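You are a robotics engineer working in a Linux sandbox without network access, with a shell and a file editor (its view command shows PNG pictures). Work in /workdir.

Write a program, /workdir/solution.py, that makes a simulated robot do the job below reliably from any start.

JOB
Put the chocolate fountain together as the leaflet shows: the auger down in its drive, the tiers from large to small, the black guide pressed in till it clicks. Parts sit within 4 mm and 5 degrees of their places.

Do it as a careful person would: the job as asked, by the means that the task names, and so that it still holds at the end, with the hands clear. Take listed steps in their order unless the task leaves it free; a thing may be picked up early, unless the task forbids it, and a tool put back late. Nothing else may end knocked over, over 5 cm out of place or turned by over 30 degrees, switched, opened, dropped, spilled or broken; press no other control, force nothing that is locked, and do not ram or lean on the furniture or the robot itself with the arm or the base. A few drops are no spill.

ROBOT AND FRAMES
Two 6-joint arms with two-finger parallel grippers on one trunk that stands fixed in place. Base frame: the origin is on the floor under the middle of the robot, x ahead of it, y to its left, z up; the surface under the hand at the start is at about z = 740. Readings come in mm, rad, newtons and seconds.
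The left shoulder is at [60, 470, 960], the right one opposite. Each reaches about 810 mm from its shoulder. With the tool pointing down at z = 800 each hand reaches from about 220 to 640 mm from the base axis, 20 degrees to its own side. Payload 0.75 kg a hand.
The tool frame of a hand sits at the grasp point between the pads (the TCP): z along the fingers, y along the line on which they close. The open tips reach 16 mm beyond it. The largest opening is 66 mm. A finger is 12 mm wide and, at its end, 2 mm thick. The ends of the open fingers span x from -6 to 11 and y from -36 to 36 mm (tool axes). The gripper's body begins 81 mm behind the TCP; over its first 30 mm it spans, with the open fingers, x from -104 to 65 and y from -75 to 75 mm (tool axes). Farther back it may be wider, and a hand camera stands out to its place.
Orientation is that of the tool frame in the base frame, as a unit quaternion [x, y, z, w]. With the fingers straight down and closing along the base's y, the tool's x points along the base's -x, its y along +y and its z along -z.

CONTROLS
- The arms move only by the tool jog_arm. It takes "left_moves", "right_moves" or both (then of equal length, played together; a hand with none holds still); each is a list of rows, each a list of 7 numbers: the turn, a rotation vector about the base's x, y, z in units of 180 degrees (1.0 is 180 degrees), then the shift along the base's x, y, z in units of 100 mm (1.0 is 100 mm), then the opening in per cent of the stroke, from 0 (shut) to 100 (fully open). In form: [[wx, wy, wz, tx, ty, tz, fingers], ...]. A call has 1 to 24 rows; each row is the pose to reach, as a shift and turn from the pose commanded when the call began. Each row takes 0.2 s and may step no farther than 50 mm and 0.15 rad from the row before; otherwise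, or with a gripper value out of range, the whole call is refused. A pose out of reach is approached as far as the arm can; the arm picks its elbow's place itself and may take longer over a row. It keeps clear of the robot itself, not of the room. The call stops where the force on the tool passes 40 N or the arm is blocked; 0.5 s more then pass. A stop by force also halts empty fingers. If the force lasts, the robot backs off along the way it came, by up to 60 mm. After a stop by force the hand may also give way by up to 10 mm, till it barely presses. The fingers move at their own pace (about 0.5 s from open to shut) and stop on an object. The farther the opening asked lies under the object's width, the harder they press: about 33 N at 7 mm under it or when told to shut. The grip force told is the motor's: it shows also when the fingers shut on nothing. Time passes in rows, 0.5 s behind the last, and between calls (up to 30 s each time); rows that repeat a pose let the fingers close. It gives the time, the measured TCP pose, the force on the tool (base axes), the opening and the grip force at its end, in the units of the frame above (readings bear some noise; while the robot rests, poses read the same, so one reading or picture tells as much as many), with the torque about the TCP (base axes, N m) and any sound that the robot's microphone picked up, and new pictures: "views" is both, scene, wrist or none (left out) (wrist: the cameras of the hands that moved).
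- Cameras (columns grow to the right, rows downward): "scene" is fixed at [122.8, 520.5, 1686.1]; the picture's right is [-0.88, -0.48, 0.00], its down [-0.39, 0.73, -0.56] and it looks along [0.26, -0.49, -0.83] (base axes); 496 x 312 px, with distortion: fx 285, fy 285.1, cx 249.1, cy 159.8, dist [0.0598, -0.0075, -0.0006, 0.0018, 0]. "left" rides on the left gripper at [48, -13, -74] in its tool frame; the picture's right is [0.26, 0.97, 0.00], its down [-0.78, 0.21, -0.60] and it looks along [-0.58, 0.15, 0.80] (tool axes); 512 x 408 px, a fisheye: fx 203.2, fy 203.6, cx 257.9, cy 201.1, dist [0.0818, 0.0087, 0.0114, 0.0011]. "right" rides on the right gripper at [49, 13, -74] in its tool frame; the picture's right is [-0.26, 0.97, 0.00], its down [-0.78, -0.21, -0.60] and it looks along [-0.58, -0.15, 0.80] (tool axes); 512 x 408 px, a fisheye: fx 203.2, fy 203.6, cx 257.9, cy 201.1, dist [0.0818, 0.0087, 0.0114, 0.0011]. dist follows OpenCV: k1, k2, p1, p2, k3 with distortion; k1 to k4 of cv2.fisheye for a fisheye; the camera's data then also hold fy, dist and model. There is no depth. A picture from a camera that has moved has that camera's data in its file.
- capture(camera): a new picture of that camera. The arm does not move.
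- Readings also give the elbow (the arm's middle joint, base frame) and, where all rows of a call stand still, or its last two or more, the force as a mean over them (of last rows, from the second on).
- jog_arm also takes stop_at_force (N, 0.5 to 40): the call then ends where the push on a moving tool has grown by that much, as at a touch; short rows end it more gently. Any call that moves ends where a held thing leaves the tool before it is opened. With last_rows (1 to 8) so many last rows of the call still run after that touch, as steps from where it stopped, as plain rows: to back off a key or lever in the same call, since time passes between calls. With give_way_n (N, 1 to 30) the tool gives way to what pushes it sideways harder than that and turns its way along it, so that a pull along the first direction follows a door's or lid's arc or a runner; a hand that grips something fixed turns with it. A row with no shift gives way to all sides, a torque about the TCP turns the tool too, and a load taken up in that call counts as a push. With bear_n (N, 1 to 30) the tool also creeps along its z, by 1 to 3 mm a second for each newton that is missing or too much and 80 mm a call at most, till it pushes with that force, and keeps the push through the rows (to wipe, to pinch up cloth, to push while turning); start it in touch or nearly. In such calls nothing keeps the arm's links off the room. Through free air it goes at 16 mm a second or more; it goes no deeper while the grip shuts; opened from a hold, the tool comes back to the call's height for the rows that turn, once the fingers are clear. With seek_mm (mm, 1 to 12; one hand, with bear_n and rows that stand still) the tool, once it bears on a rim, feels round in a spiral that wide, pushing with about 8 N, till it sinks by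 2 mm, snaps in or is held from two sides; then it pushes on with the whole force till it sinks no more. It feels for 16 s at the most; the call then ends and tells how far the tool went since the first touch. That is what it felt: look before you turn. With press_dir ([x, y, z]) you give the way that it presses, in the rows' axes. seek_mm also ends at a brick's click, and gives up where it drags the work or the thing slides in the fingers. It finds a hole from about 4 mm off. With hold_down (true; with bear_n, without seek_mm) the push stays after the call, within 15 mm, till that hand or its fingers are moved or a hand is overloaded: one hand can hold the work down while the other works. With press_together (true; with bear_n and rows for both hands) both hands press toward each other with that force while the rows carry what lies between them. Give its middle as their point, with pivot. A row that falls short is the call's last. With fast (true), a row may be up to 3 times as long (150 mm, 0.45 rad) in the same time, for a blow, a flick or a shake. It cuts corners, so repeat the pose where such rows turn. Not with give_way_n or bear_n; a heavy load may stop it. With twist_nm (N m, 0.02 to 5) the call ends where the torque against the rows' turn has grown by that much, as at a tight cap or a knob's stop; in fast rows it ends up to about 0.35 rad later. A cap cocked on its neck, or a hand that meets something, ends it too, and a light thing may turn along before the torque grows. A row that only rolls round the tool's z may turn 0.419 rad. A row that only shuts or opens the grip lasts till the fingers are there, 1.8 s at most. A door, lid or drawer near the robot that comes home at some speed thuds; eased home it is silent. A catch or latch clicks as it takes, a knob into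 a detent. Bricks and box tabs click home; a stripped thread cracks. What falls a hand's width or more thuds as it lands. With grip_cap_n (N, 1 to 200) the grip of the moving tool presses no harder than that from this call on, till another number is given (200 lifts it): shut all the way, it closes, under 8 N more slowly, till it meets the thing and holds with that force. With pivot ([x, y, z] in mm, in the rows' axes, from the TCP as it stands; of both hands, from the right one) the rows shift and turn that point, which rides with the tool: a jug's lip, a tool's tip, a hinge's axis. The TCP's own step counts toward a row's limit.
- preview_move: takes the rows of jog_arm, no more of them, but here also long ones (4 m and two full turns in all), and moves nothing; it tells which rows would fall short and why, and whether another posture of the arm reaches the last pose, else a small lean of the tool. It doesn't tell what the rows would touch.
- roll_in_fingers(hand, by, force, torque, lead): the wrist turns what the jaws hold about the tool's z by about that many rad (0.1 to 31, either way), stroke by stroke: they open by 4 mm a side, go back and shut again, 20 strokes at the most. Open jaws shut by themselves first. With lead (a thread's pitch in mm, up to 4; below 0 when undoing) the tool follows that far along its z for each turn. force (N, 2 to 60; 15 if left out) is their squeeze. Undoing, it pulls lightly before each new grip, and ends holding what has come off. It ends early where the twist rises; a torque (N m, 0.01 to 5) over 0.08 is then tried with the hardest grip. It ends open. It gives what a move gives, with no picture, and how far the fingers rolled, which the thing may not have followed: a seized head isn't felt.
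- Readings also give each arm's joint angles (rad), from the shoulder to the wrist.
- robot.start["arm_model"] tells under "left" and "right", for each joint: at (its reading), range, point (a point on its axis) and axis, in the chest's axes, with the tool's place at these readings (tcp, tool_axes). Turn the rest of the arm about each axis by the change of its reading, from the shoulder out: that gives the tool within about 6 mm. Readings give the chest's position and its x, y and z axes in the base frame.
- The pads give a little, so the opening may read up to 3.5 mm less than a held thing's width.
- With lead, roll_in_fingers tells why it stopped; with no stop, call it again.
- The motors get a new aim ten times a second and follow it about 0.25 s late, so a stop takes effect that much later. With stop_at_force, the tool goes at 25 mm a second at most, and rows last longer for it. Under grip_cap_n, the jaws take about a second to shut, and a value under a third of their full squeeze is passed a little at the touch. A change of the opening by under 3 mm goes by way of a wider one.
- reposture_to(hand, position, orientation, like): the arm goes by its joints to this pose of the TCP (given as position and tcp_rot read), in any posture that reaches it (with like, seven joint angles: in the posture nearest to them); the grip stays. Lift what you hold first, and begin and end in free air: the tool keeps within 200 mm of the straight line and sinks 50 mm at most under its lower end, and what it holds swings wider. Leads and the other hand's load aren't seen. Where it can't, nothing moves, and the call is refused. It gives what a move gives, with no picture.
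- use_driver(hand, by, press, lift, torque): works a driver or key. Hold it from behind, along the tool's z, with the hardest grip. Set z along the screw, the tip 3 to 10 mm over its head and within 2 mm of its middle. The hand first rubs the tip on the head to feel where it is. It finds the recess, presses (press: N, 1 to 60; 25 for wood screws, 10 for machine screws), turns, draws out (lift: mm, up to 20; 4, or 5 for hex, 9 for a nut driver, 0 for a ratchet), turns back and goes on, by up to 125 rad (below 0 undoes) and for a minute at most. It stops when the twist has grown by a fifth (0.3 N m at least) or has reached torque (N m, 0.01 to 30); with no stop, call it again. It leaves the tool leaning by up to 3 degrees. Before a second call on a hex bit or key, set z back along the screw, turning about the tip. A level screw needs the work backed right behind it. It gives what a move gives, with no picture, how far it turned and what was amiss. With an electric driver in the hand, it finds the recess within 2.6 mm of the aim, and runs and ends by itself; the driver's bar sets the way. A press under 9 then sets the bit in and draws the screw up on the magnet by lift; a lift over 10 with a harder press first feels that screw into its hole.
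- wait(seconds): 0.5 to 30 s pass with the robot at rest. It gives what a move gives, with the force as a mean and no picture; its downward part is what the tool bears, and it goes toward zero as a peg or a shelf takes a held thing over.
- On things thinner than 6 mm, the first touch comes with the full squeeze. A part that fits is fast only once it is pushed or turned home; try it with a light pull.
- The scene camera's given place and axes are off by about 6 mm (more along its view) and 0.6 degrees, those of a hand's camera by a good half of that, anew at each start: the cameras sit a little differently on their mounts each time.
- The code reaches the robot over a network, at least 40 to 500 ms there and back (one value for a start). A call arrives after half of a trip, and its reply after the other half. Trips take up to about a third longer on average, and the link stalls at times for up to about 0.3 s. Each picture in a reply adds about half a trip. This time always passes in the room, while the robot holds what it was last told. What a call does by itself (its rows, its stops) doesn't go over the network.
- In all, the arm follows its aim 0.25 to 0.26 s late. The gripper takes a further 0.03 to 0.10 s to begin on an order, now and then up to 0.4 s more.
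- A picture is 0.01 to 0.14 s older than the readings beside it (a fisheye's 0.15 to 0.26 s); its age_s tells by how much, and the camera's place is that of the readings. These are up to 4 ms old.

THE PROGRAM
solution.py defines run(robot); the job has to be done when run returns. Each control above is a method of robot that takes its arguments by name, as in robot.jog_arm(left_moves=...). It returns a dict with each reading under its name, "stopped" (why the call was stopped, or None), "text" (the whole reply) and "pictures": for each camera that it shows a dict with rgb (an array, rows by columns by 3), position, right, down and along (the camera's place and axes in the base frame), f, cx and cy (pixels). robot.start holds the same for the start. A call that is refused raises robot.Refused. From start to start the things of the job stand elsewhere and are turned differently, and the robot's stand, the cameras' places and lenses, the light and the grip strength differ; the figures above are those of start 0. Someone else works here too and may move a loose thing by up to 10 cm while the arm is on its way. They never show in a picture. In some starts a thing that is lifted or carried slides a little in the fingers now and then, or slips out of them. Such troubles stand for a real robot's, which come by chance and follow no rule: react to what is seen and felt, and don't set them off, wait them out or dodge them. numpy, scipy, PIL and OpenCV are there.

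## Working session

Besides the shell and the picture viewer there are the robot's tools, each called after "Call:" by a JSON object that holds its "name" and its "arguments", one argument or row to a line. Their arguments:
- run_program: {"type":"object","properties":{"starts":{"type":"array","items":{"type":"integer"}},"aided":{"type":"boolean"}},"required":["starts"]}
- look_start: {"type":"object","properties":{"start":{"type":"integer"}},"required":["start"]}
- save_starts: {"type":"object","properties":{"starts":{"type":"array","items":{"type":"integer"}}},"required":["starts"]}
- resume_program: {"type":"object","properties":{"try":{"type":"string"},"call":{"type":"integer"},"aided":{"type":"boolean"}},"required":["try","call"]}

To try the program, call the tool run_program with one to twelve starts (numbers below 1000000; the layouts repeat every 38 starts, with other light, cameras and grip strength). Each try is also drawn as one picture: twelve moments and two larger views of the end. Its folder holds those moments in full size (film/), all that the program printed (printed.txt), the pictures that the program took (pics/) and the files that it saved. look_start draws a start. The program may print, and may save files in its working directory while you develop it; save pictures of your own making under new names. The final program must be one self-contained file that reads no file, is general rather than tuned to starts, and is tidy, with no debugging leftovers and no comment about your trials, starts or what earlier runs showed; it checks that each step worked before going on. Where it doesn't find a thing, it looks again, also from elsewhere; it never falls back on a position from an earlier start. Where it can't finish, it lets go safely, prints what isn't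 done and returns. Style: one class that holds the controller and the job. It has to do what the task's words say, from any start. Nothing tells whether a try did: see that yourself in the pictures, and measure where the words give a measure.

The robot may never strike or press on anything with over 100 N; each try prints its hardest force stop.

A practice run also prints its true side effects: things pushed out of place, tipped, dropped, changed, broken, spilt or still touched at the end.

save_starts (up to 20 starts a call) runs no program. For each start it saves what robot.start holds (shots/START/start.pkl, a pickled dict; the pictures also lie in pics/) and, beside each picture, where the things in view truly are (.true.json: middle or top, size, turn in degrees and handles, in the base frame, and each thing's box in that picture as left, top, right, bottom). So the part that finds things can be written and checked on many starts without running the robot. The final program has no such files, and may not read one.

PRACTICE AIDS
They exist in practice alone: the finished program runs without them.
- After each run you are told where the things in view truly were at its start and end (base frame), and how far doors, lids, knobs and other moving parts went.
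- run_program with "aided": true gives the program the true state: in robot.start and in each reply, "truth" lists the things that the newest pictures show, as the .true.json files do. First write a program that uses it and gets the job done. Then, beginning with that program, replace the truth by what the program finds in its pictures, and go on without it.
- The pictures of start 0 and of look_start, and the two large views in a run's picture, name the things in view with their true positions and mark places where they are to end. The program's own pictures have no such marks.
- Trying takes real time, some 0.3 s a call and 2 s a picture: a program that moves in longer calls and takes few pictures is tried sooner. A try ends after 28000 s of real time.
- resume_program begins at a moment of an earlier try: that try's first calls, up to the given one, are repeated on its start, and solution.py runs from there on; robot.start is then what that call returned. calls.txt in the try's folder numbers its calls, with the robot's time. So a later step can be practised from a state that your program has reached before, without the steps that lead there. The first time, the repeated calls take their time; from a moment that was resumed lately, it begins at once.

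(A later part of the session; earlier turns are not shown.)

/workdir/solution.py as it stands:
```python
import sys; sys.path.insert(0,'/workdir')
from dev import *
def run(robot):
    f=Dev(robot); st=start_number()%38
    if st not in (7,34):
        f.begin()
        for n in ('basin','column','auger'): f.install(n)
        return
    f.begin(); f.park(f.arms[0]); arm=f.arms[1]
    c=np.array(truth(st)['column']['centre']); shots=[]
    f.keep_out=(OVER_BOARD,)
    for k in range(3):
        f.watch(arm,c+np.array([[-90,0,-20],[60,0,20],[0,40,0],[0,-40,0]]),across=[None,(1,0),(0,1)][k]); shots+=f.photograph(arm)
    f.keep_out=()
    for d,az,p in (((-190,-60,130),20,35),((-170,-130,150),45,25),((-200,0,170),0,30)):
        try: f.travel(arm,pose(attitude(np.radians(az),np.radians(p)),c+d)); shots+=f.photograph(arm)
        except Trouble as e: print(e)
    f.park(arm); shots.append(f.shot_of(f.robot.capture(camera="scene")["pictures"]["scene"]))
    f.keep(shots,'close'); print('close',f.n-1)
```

View /workdir/v/a.png

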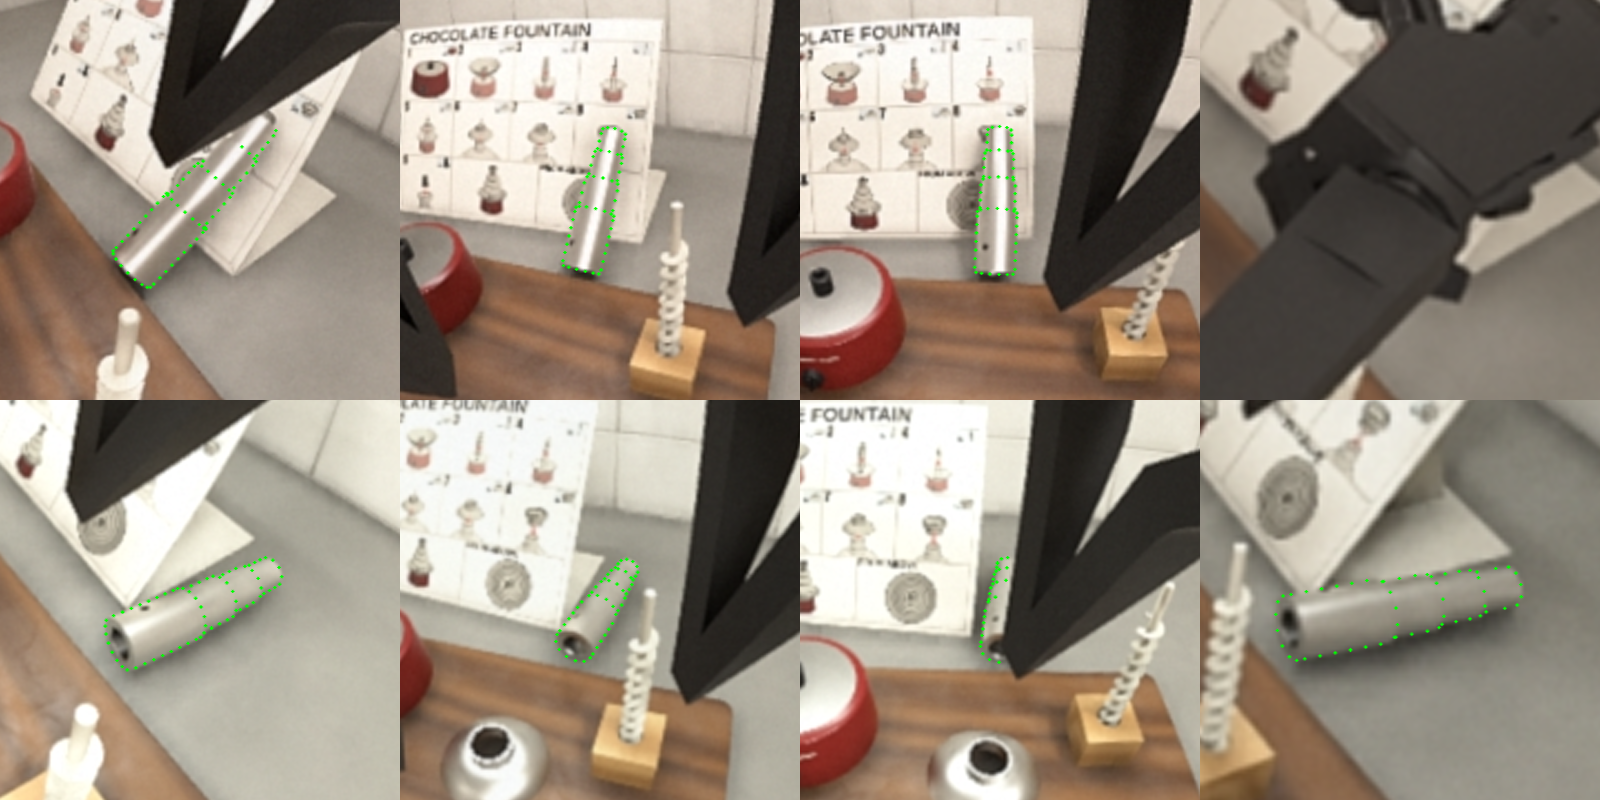

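```bash
cd /workdir && ls && cat build.sh && wc -l src/*
```

```text
__pycache__
build.sh
campose.pkl
dev.py
devlib.py
devsol.py
e1.py
e2.py
e3.py
e4.py
e5.py
e6.py
e7.py
e8.py
ed.py
fallen.pkl
fing.py
fitlib.py
g1.py
g2.py
g3.py
g4.py
g5.py
g6.py
g7.py
geo.py
kin.py
lib.py
mock.py
mont.py
off.py
pics
play.py
runs
seq.py
shapefit.pkl
shapefit.py
sheet.py
shots
solution.py
src
src_v1
start0
summ.py
survey.py
t1.py
t2.py
t3.py
v
v1_solution.py
cd /workdir; cat src/[a-z]_*.py > solution.py; python -m pyflakes solution.py 2>/dev/null; python -c "import solution"; wc -l solution.py
   80 src/a_head.py
   97 src/b_shapes.py
  294 src/c_vision.py
  108 src/d_arm.py
   46 src/e_parts.py
  187 src/f_control.py
   79 src/g_seeing.py
  347 src/h_handling.py
  102 src/i_survey.py
   90 src/j_job.py
 1430 total
```

```bash
cd /workdir && cat src/a_head.py src/b_shapes.py src/c_vision.py
```

```text
"""Assemble the chocolate fountain with two soft arms, guided by the hand cameras."""
from types import SimpleNamespace

import cv2
import numpy as np
from scipy.sparse.csgraph import shortest_path
from scipy.spatial import cKDTree
from scipy.spatial.transform import Rotation

UP = np.array([0.0, 0.0, 1.0])
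EYE = np.eye(3)


def turn(vector):
    return Rotation.from_rotvec(np.array(vector, float)).as_matrix()


def turn_of(matrix):
    return Rotation.from_matrix(matrix).as_rotvec()


def length(v):
    return np.linalg.norm(v, axis=-1)


def unit(v):
    return v / (length(v)[..., None] + 1e-12)


def pose(rotation=EYE, position=(0, 0, 0)):
    """A 4 x 4 frame, or an array of them."""
    out = np.zeros(np.broadcast_shapes(np.shape(rotation)[:-2], np.shape(position)[:-1]) + (4, 4))
    out[..., :3, :3], out[..., :3, 3], out[..., 3, 3] = rotation, position, 1
    return out


def inverse(frame):
    return np.linalg.inv(frame)


def carry(frame, points):
    return np.asarray(points) @ frame[:3, :3].T + frame[:3, 3]


def local(frame, points):
    return (np.asarray(points) - frame[:3, 3]) @ frame[:3, :3]


def shifted(frame, shift):
    return pose(frame[..., :3, :3], frame[..., :3, 3] + shift)


def twisted(frame, twist):
    """The frame, shifted by twist[:3] and turned about its own origin by twist[3:]."""
    return pose(turn(twist[..., 3:]) @ frame[:3, :3], frame[:3, 3] + twist[..., :3])


def twist_between(start, end):
    return np.r_[end[:3, 3] - start[:3, 3], turn_of(end[:3, :3] @ start[:3, :3].T)]


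def twists(frame, axes, centre):
    """Columns of the twists of a frame that turns about the given axes through centre."""
    axes = np.atleast_2d(axes)
    return np.hstack([np.cross(axes, frame[:3, 3] - centre), axes]).T


def slides(directions):
    directions = np.atleast_2d(directions)
    return np.hstack([directions, 0 * directions]).T


def eased(steps):
    """A column of shares up to 1 that starts and ends gently and takes about so many full steps."""
    gaps = np.r_[0.3, 0.7, np.ones(max(int(np.ceil(steps)) - 2, 0)), 0.7, 0.3] if steps > 1 else np.ones(1)
    return (np.cumsum(gaps) / gaps.sum())[:, None]


def backed(tool, distance):
    return shifted(tool, -distance * tool[..., :3, 2])


# ---------------------------------------------------------------- the parts (mm)

BOARD_TOP, AUGER_PITCH = 754.0, 16.0


def solid(*rows, wires=None, hull=None):
    """A solid of revolution from rows of (radius, height, mark), going up its outside.

    Mark 1: the circle shows as a line; 0: only as a silhouette; -1: never; -2: nor does the next face.
    `wires` gives further edges, `hull` a wider profile that holds them.
    """
    rows = np.array(rows, float)
    hull = rows[:, :2] if hull is None else np.array(hull, float)
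    radius, height = hull.max(0)
    empty = np.ones((int(height) + 200, int(radius) + 100), np.uint8)
    cv2.fillPoly(empty, [np.rint(hull + [0, 100]).astype(np.int32)], 0)
    field = cv2.distanceTransform(empty, cv2.DIST_L2, 5)
    rims = [(r, z) for a, b in zip(hull, hull[1:]) for r, z in np.linspace(a, b, int(length(b - a) / 25) + 2)[1:]]
    skin = [(r * np.cos(a), r * np.sin(a), z, 2) for r, z in rims
            for a in np.linspace(0, 2 * np.pi, int(r / 6) + 3, endpoint=False)]
    return SimpleNamespace(
        profile=rows[:, :2], marks=rows[:, 2], wires=wires, radius=radius, height=height, middle=UP * height / 2,
        balls=np.array(skin), gap=lambda p: lookup(field, np.stack([length(p[..., :2]), p[..., 2] + 100], -1)))


def block(low, high, wires=None):
    middle, half = np.add(low, high) / 2, np.subtract(high, low) / 2
    return SimpleNamespace(profile=None, wires=wires, middle=middle, radius=length(half[:2]),
                           gap=lambda p: length(np.maximum(np.abs(p - middle) - half, 0)))


def body(shape, frame):
    return SimpleNamespace(shape=shape, frame=frame, free={}, support=0.0, count=0)


def tier(radius, height, bore):
    collar, shoulder = bore + 2.6, height - 15
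    dome = [(collar + f * (radius - collar), g * shoulder, 0) for f, g in ((0.85, 0.395), (0.6, 0.735), (0.3, 0.95))]
    return solid((bore, shoulder - 2, -2), (radius - 1, 0, -2), (radius, 0.5, 1), *dome, (collar, shoulder, 1),
                 (collar, height, 1), (bore, height, 1), (bore, shoulder - 2, -1))


def flight_edges(eye):
    heights = np.arange(20, 169, AUGER_PITCH / 14)
    angles = 2 * np.pi * (heights - 164) / AUGER_PITCH
    points = np.c_[10.9 * np.cos(angles), 10.9 * np.sin(angles), heights]
    edges, nearness = np.stack([points[:-1], points[1:]], 1), np.cos(angles[:-1] - np.arctan2(eye[1], eye[0]))
    near, below, sharp = nearness > 0, eye[2] < heights[:-1], np.abs(nearness) < 0.87
    return np.vstack([edges[sharp & (near | below)] - 0.7 * UP, edges[sharp & (near == below)] + 0.7 * UP])


def board_edges(eye):
    for axis, half, width in ((0, 180, 420), (1, 420, 180)):
        for side in (-1, 1):
            middle = side * width * EYE[1 - axis] - UP * (14 if side * eye[1 - axis] > width else 1)
            yield middle - (half - 25) * EYE[axis], middle + (half - 25) * EYE[axis]


def holder_edges(eye):
    corners = np.array([(30, 30, 0), (-30, 30, 0), (-30, -30, 0), (30, -30, 0), (30, 30, 0)], float)
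    for a, b in zip(corners, corners[1:]):
        yield a + 45 * UP, b + 45 * UP
        if (eye - a) @ (a + b) > 0:
            yield from ((a, b), (a, a + 45 * UP), (b, b + 45 * UP))


SHAPES = {
    "board": block((-180, -420, -14), (180, 420, 0), board_edges),
    "holder": block((-30, -30, 0), (30, 30, 45), holder_edges),
    "base": solid((0, 3, -2), (79.3, 3, 0), (71, 67.5, 0), (69.2, 72.6, 0), (60, 75, 1), (11, 75, 1), (11, 96, 0),
                  (10, 97, 0), (0, 97, -1),
                  hull=((0, 0), (89, 0), (89, 45), (73, 50), (70, 75), (11, 75), (11, 97), (0, 97))),
    "basin": solid((11.4, 0, -2), (61.6, 0, 0), (97.3, 37, 0), (96.8, 38, 1), (60.6, 2.5, 1), (13.3, 2.5, -1),
                   (13.3, 21.6, 0), (11.4, 21.6, 1), (11.4, 0, -1)),
    "column": solid((14, 0, -2), (24.9, 0, 0), (24.9, 75.5, 1), (21.9, 76, -1), (21.9, 116, 1), (18.9, 116.5, -1),
                    (18.9, 152.3, 1), (15.9, 153, -1), (15.9, 185.2, 1), (12.8, 185.2, 1), (12.8, 0, -1)),
    "auger": solid((0, 0, -2), (3.5, 0, 0), (4.9, 2.5, 0), (4.9, 16.5, 0), (3.9, 17, -1), (3.9, 206.7, 0),
                   (0, 206.7, -1), wires=flight_edges,
                   hull=((0, 0), (5, 0), (11, 20), (11, 169), (4, 169), (4, 207), (0, 207))),
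    "large": tier(71.3, 40.7, 22.5),
    "middle": tier(57.2, 36.7, 19.5),
    "small": tier(43.3, 33.5, 16.5),
    "crown": solid((16.5, 0, -2), (19.6, 0, 0), (19.6, 12.7, 0), (26.9, 16.7, 1), (26.9, 27.7, 1), (24.8, 27.7, 1),
                   (24.8, 18.8, 1), (12.9, 15, 1), (12.9, 12, -1), (16.5, 12, -1)),
    "guide": solid((5.3, 0, -2), (8, 0, 0), (8, 33.8, 1), (5.3, 33.8, 1), (5.3, 0, -1),
                   hull=((0, 0), (13, 0), (17, 10), (17, 13), (8, 13), (8, 34), (0, 34))),
}
AUGER_IN_HOLDER = pose(turn(-np.pi / 2 * UP), 4 * UP)
KNOB = solid((0, 0, -2), (11.7, 0, 0), (11.5, 8.5, 1), (0, 8.5, -1))
KNOB_PLACE = pose(turn([np.pi / 2, 0, 0]), (0, -75.5, 30))
SURROUNDINGS = (block((-900, -900, -99), (900, 900, -14)), block((225, -450, -14), (900, 200, 60)),
                block((245, -450, 60), (900, 200, 140)), block((270, -450, 140), (900, 200, 255)),
                block((-900, 640, -14), (900, 900, 900)))
OVER_BOARD = block((-200, -440, 0), (300, 440, 215))
PLATFORM = block((-300, -700, 0), (180, 700, 835))


# ---------------------------------------------------------------- cameras and outline fitting

def project(shot, points):
    d = local(shot.frame, points)
    x, y, z, k = d[..., 0], d[..., 1], d[..., 2], shot.dist
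    if shot.fisheye:
        r = np.hypot(x, y) + 1e-9
        t = np.minimum(np.arctan2(r, z), 1.5)
        t2 = t * t
        s = t * (1 + t2 * (k[0] + t2 * (k[1] + t2 * (k[2] + t2 * k[3])))) / r
        u, v = x * s, y * s
    else:
        a, b = np.clip(x / np.maximum(z, 1), -1.5, 1.5), np.clip(y / np.maximum(z, 1), -1.5, 1.5)
        r2 = a * a + b * b
        s = 1 + r2 * (k[0] + r2 * (k[1] + r2 * k[4]))
        u = a * s + 2 * k[2] * a * b + k[3] * (r2 + 2 * a * a)
        v = b * s + k[2] * (r2 + 2 * b * b) + 2 * k[3] * a * b
    return np.stack([u, v], -1) * shot.focal + shot.centre


def make_shot(picture):
    axes = np.array([picture["right"], picture["down"], picture["along"]], float).T
    rgb = np.asarray(picture["rgb"])[..., :3]
    shot = SimpleNamespace(
        frame=pose(Rotation.from_matrix(axes).as_matrix(), picture["position"]), rgb=rgb,
        fisheye=picture.get("model") == "fisheye", dist=np.asarray(picture["dist"], float),
        focal=np.array([picture["f"], picture.get("fy", picture["f"])]),
        centre=np.array([picture["cx"], picture["cy"]]), free={})
    shot.image = cv2.GaussianBlur((rgb.astype(np.float32) / 255) ** 2.2, (0, 0), 0.6)
    rows, columns = np.mgrid[:rgb.shape[0], :rgb.shape[1]]
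    inside = np.hypot(columns - shot.centre[0], rows - shot.centre[1]) < (246 if shot.fisheye else 1e4)
    shot.depth = np.pad(np.where(inside, 1e4, 0)[2:-2, 2:-2], 2).astype(np.float32)
    return shot


def cover(shot, centres, radii):
    """Enter balls into a shot's map of how far it can see at each pixel."""
    eye = shot.frame[:3, 3]
    distances = length(centres - eye)
    for i in np.argsort(-distances):
        ray = (centres[i] - eye) / distances[i]
        if distances[i] > radii[i] + 12 and ray @ shot.frame[:3, 2] > 0.15:
            across = unit(np.cross(ray, shot.frame[:3, 1] + 1e-3))
            a = np.linspace(0, 2 * np.pi, 12, endpoint=False)[:, None]
            spread = np.tan(np.arcsin(radii[i] / distances[i]) + 0.012)
            ring = eye + ray + spread * (np.cos(a) * across + np.sin(a) * np.cross(ray, across))
            ball = cv2.fillConvexPoly(np.zeros(shot.depth.shape, np.uint8), np.rint(project(shot, ring)).astype(int), 1)
            np.minimum(shot.depth, distances[i], out=shot.depth, where=ball > 0)


def lookup(image, pixels):
    """The nearest pixels of an image; those outside take the value at its border."""
    ij = np.rint(pixels).astype(int)
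    return image[np.clip(ij[..., 1], 0, image.shape[0] - 1), np.clip(ij[..., 0], 0, image.shape[1] - 1)]


def hidden(profile, points, eye):
    """Which points a solid of revolution hides from the eye (all in the solid's frame)."""
    distance = length(eye - points)[:, None]
    d = (eye - points) / distance
    step = np.diff(profile, axis=0)
    dz = np.where(np.abs(step[:, 1]) < 1e-3, 1e-3, step[:, 1])
    u0, u1 = (points[:, 2:] - profile[:-1, 1]) / dz, d[:, 2:] / dz
    r0, r1 = profile[:-1, 0] + step[:, 0] * u0, step[:, 0] * u1
    a = (d[:, :2] ** 2).sum(1, keepdims=True) - r1 * r1 + 1e-12
    b = (points[:, :2] * d[:, :2]).sum(1, keepdims=True) - r0 * r1
    square = b * b - a * ((points[:, :2] ** 2).sum(1, keepdims=True) - r0 * r0)
    out = np.zeros(len(points), bool)
    for sign in (-1, 1):
        t = (sign * np.sqrt(np.maximum(square, 0)) - b) / a
        u = u0 + u1 * t
        out |= ((square > 0) & (t > 0.05) & (t < distance) & (u >= 0) & (u <= 1)).any(1)
    return out


def outline(shape, eye, step):
    """Points, tangents and outward normals of the edges that a shape shows to the eye."""
    found = [np.zeros((0, 9))]
    if shape.profile is not None:
        r, z = shape.profile.T
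        along = unit(np.diff(shape.profile, axis=0))
        nr, nz = along[:, 1], -along[:, 0]
        reach, facing = np.hypot(*eye[:2]) + 1e-9, np.arctan2(eye[1], eye[0])
        level = nr * r[:-1] + nz * (z[:-1] - eye[2])
        for i in range(len(r) - 1):
            if i and r[i] > 0.5 and shape.marks[i] >= 0:
                a = np.linspace(0, 2 * np.pi, max(10, int(2 * np.pi * r[i] / step)), endpoint=False)
                below, above = (nr[j] * reach * np.cos(a) > level[j] for j in (i - 1, i))
                a = a[(below != above) | (below & (shape.marks[i] > 0))] + facing
                c, s, m = np.cos(a), np.sin(a), unit(np.array([nr[i - 1] + nr[i], nz[i - 1] + nz[i]]))
                found.append(np.c_[r[i] * c, r[i] * s, z[i] + 0 * a, -s, c, 0 * a, m[0] * c, m[0] * s, m[1] + 0 * a])
            if abs(nr[i]) * reach > abs(level[i]) and shape.marks[i] > -2:
                count = int(round(np.hypot(r[i + 1] - r[i], z[i + 1] - z[i]) / step))
                f = np.tile((np.arange(count) + 0.5) / max(count, 1), 2)
                a = facing + np.repeat([-1, 1], count) * np.arccos(level[i] / (nr[i] * reach))
                c, s, radius = np.cos(a), np.sin(a), r[i] + f * (r[i + 1] - r[i])
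                found.append(np.c_[radius * c, radius * s, z[i] + f * (z[i + 1] - z[i]), along[i, 0] * c,
                                   along[i, 0] * s, along[i, 1] + 0 * a, nr[i] * c, nr[i] * s, nz[i] + 0 * a])
    if shape.wires:
        start, end = np.array(list(shape.wires(eye))).transpose(1, 0, 2)
        counts = np.maximum(1, np.rint(length(end - start) / step)).astype(int)
        i = np.repeat(np.arange(len(counts)), counts)
        f = (np.cumsum(counts)[i] - np.arange(len(i)) - 0.5) / counts[i]
        found.append(np.c_[start[i] + f[:, None] * (end - start)[i], unit(end - start)[i], np.zeros((len(i), 3))])
    return np.split(np.vstack(found), 3, axis=1)


def visible_edges(shot, frame, body, bodies, spacing):
    """The edges of a body, standing at frame, that the shot can show."""
    eye = shot.frame[:3, 3]
    eye_in_body = local(frame, eye)
    distance = max(length(eye_in_body - body.shape.middle), 60)
    points, tangents, normals = outline(body.shape, eye_in_body, spacing * distance / shot.focal[0])
    lifted = carry(frame, points + 0.3 * normals)
    seen = lookup(shot.depth, project(shot, lifted)) > length(lifted - eye)
    for other in bodies:
        if other.shape.profile is not None and seen.any():
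            seen[seen] = ~hidden(other.shape.profile, local(other.frame, lifted[seen]), local(other.frame, eye))
    return carry(frame, points[seen]), tangents[seen] @ frame[:3, :3].T


def edge_strength(shot, pixels, normals, offsets):
    """The change of light across each edge point at the given offsets along its normal, and its contrast."""
    grid = np.r_[offsets[0] - 0.5, offsets, offsets[-1] + 0.5]
    line = pixels[:, None] + grid[None, :, None] * normals[:, None]
    side = (normals[:, ::-1] * [-1, 1])[:, None]
    colour = 0
    for k in (-1, 0, 1):
        at = (line + k * side).astype(np.float32)
        colour = colour + cv2.remap(shot.image, at[..., 0], at[..., 1], cv2.INTER_CUBIC,
                                    borderMode=cv2.BORDER_REPLICATE) / 3
    change = np.sqrt(((colour[:, 2:] - colour[:, :-2]) ** 2).mean(-1))
    return np.stack([change, change / (np.maximum(colour[:, 1:-1].mean(-1), 0) + 0.01) ** 0.7], -1)


def edge_tables(strength, offsets, spread):
    """For each edge point and offset: how well nearby image edges support it, and where they lie."""
    (middle, contrast), before, after = strength[:, 1:-1].transpose(2, 0, 1), strength[:, :-2, 0], strength[:, 2:, 0]
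    weight = ((middle > before) & (middle >= after)) * contrast ** 2 / (contrast ** 2 + 0.08 ** 2)
    place = offsets[1:-1] + 0.5 * np.clip((after - before) / (2 * (2 * middle - before - after) + 1e-9), -0.5, 0.5)
    kernel = np.exp(-0.5 * ((offsets[1:-1, None] - offsets) / spread) ** 2)
    total = weight @ kernel
    return total / (total + 0.3) * 1.3, (weight * place) @ kernel / (total + 1e-9)


def fit_outlines(shots, bodies, search=0.0, starts=150, spacing=3.0):
    """Move shots and bodies so that the bodies' edges lie on those of the pictures.

    Each has `free`, a dict of named 6 x n matrices: its twists per standard deviation of
    unknowns that it may share with others. `search` is the farthest shift tried, in pixels.
    Frames are changed in place; each body gets `support`, the share of its edges that was found.
    """
    things, slots, size = shots + bodies, {}, 0
    for thing in things:
        for name, columns in thing.free.items():
            if name not in slots:
                slots[name] = slice(size, size + columns.shape[1])
                size += columns.shape[1]
    bases, origins = {}, [thing.frame for thing in things]
    for thing in things:
        bases[id(thing)] = np.zeros((6, size))
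        for name, columns in thing.free.items():
            bases[id(thing)][:, slots[name]] = columns
    x, information = np.zeros(size), np.eye(size)
    rounds = [(search, (4, 2.5, 1.5, 1))] * (search > 8) + [(min(search, 8), (2, 1.3, 0.9))] * (search > 0)
    for number, (span, spreads) in enumerate(rounds + [(0, (1.2, 0.8)), (0, (0.7, 0.6))]):
        offsets = np.arange(-np.ceil(span) - 4, np.ceil(span) + 4.1, 0.5)
        rows, strengths, owners = [], [], []
        for shot in shots:
            for index, body in enumerate(bodies):
                points, tangents = visible_edges(shot, body.frame, body, bodies, spacing * (1.5 if span > 8 else 1))
                if len(points) == 0:
                    continue
                pixels = project(shot, points)
                slope = np.stack([project(shot, points + 0.01 * e) - pixels for e in EYE], -1) / 0.01
                normals = unit(np.einsum("nij,nj->ni", slope, tangents))[:, ::-1] * [1, -1]
                g = np.einsum("ni,nij->nj", normals, slope)
                rows.append(np.c_[g, np.cross(points - body.frame[:3, 3], g)] @ bases[id(body)]
                            - np.c_[g, np.cross(points - shot.frame[:3, 3], g)] @ bases[id(shot)])
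                strengths.append(edge_strength(shot, pixels, normals, offsets))
                owners.append(np.full(len(points), index))
        if not rows:
            owners, support = np.zeros(0, int), np.zeros((1, 0))
            break
        slope, strength, owners = np.vstack(rows), np.vstack(strengths), np.concatenate(owners)
        steps = np.zeros((1, size))
        if span:
            steps = np.random.default_rng(number).normal(size=(starts // (number + 1), size))
            steps[0] = 0
            steps /= np.maximum(1, 1.3 * np.percentile(np.abs(steps @ slope.T), 90, axis=1) / span)[:, None]
        for spread in spreads:
            weights, places = edge_tables(strength, offsets, spread)
            share = 1 / (0.6 + spread) ** 2
            for _ in range(5):
                now = steps @ slope.T
                at = np.arange(len(slope)), np.clip(np.rint(2 * (now - offsets[0])).astype(int), 0, len(offsets) - 1)
                support = weights[at]
                information = slope.T @ (slope * (support.mean(0) * share + 1e-4)[:, None]) + np.eye(size)
                pull = (support * np.clip(places[at] - now, -2 * spread, 2 * spread) * share) @ slope - x - steps
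                steps = steps + np.linalg.solve(information, pull.T).T * (1.3 if span else 1.0)
            order = np.argsort(0.5 * ((x + steps) ** 2).sum(1) - 0.5 * support.sum(1))
            steps, support = steps[order[:max(1, len(order) // 2)]], support[order]
        x = x + steps[0]
        for thing, origin in zip(things, origins):
            thing.frame = twisted(origin, bases[id(thing)] @ x)
    for index, body in enumerate(bodies):
        body.count = int((owners == index).sum())
        body.support = float(support[0, owners == index].mean()) if body.count else 0.0
    spread = np.linalg.inv(information)
    return SimpleNamespace(value={name: x[at] for name, at in slots.items()},
                           spread={name: spread[at, at] for name, at in slots.items()},
                           score=float(support[0].sum() - x @ x))


def wood(shot):
    """How brown each pixel is, from 0 to 1."""
    image = cv2.GaussianBlur(shot.image, (0, 0), 0.7) + 0.002
    warmth = np.log(image[..., 0] / image[..., 2])
    grey = np.percentile(warmth[(shot.depth > 5000) & (image[..., 1] > 0.1)], 35)
    return np.clip((warmth - grey - 0.3) / 0.25, 0, 1) * (image[..., 0] < 4 * image[..., 1])


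def wood_only(shot):
    """A copy of the shot that shows only where it is brown."""
    return SimpleNamespace(**{**vars(shot), "image": cv2.merge([cv2.GaussianBlur(0.2 + 0.3 * wood(shot), (0, 0), 0.8)] * 3)})


def find_board(shots):
    """The frame of the board that covers most of what is brown at its height."""
    x, y = np.mgrid[150:800:10, -700:900:10]
    points, brown, seen = np.stack([x, y, 0 * x + BOARD_TOP], -1), 0, 1e-9
    for shot in shots:
        pixels = project(shot, points)
        free = lookup(shot.depth, pixels) > 5000
        brown, seen = brown + free * lookup(wood(shot), pixels), seen + free
    votes = np.where(seen > 0.5, brown / seen - 0.15, 0)
    score = cv2.GaussianBlur(cv2.blur(votes, (84, 36), borderType=cv2.BORDER_CONSTANT), (0, 0), 1.5)
    return pose(EYE, points[np.unravel_index(score.argmax(), score.shape)] - [5, 5, 0])


def edge_field(shot, spread, known):
    """At each pixel: the doubled direction of nearby edges, weighted by their support, and whether it is seen.

    The edges of the known bodies are left out.
    """
    gx, gy = (cv2.Sobel(shot.image, -1, a, 1 - a, scale=1 / 8) for a in (1, 0))
    xx, yy, xy = (gx * gx).mean(-1), (gy * gy).mean(-1), (gx * gy).mean(-1)
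    change, angle = np.sqrt(xx + yy), 0.5 * np.arctan2(2 * xy, xx - yy)
    contrast = change / (shot.image.mean(-1) + 0.01) ** 0.7
    rows, columns = np.mgrid[:angle.shape[0], :angle.shape[1]].astype(np.float32)
    sides = [cv2.remap(change, columns + k * np.cos(angle), rows + k * np.sin(angle), cv2.INTER_LINEAR) for k in (-1, 1)]
    weight = (change >= np.maximum(*sides)) * contrast ** 2 / (contrast ** 2 + 0.07 ** 2)
    field = cv2.GaussianBlur(cv2.merge([weight * np.cos(2 * angle), weight * np.sin(2 * angle)]), (0, 0), spread)
    field *= 2.5 * spread / np.maximum(1, 2.5 * spread * length(field))[..., None]
    field = np.dstack([field, np.ones_like(weight)])
    for thing in known:
        if thing.shape.profile is not None:
            skin = project(shot, carry(thing.frame, thing.shape.balls[:, :3]))
            cv2.fillConvexPoly(field, cv2.convexHull(np.rint(skin).astype(np.int32)), (0, 0, 0.3))
    return field * (shot.depth > 5000)[..., None]


def sweep(shots, fields, shape, rotation, places):
    """How much more the shots speak for than against a shape, turned so, at each of many places."""
    scores, cells = np.zeros(len(places)), np.unique(places[:, :2] // 100 @ [1, 99], return_inverse=True)[1]
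    for cell in range(cells.max() + 1):
        members = places[cells == cell]
        frame = pose(rotation, members.mean(0))
        for shot, field in zip(shots, fields):
            eye = local(frame, shot.frame[:3, 3])
            points, tangents, normals = outline(shape, eye, 5 * length(eye) / shot.focal[0])
            if shape.profile is not None:
                seen = ~hidden(shape.profile, points + 0.3 * normals, eye)
                points, tangents = points[seen], tangents[seen]
            u, v = unit(project(shot, carry(frame, points + tangents)) - project(shot, carry(frame, points))).T
            found = lookup(field, project(shot, points @ rotation.T + members[:, None]))
            scores[cells == cell] += np.einsum("pnk,nk->p", found, np.c_[v * v - u * u, -2 * u * v, 0 * u - 0.25])
    return scores


def darkness(shots, points, bodies):
    """How much the shots speak for a small black thing at each of these points."""
    total = 0
    for shot in shots:
        light, eye = np.log(shot.image[..., 0] + 0.005), shot.frame[:3, 3]
        seen = (shot.depth > 5000).astype(np.float32)
        around = cv2.GaussianBlur(light * seen, (0, 0), 9) / (cv2.GaussianBlur(seen, (0, 0), 9) + 1e-6)
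        spots = (np.clip(around - cv2.GaussianBlur(light, (0, 0), 2), 0, 1.5) - 0.3) * seen
        free = [~hidden(b.shape.profile, local(b.frame, points), local(b.frame, eye))
                for b in bodies if b.shape.profile is not None]
        total = total + lookup(spots, project(shot, points)) * np.all(free, 0)
    return total
```

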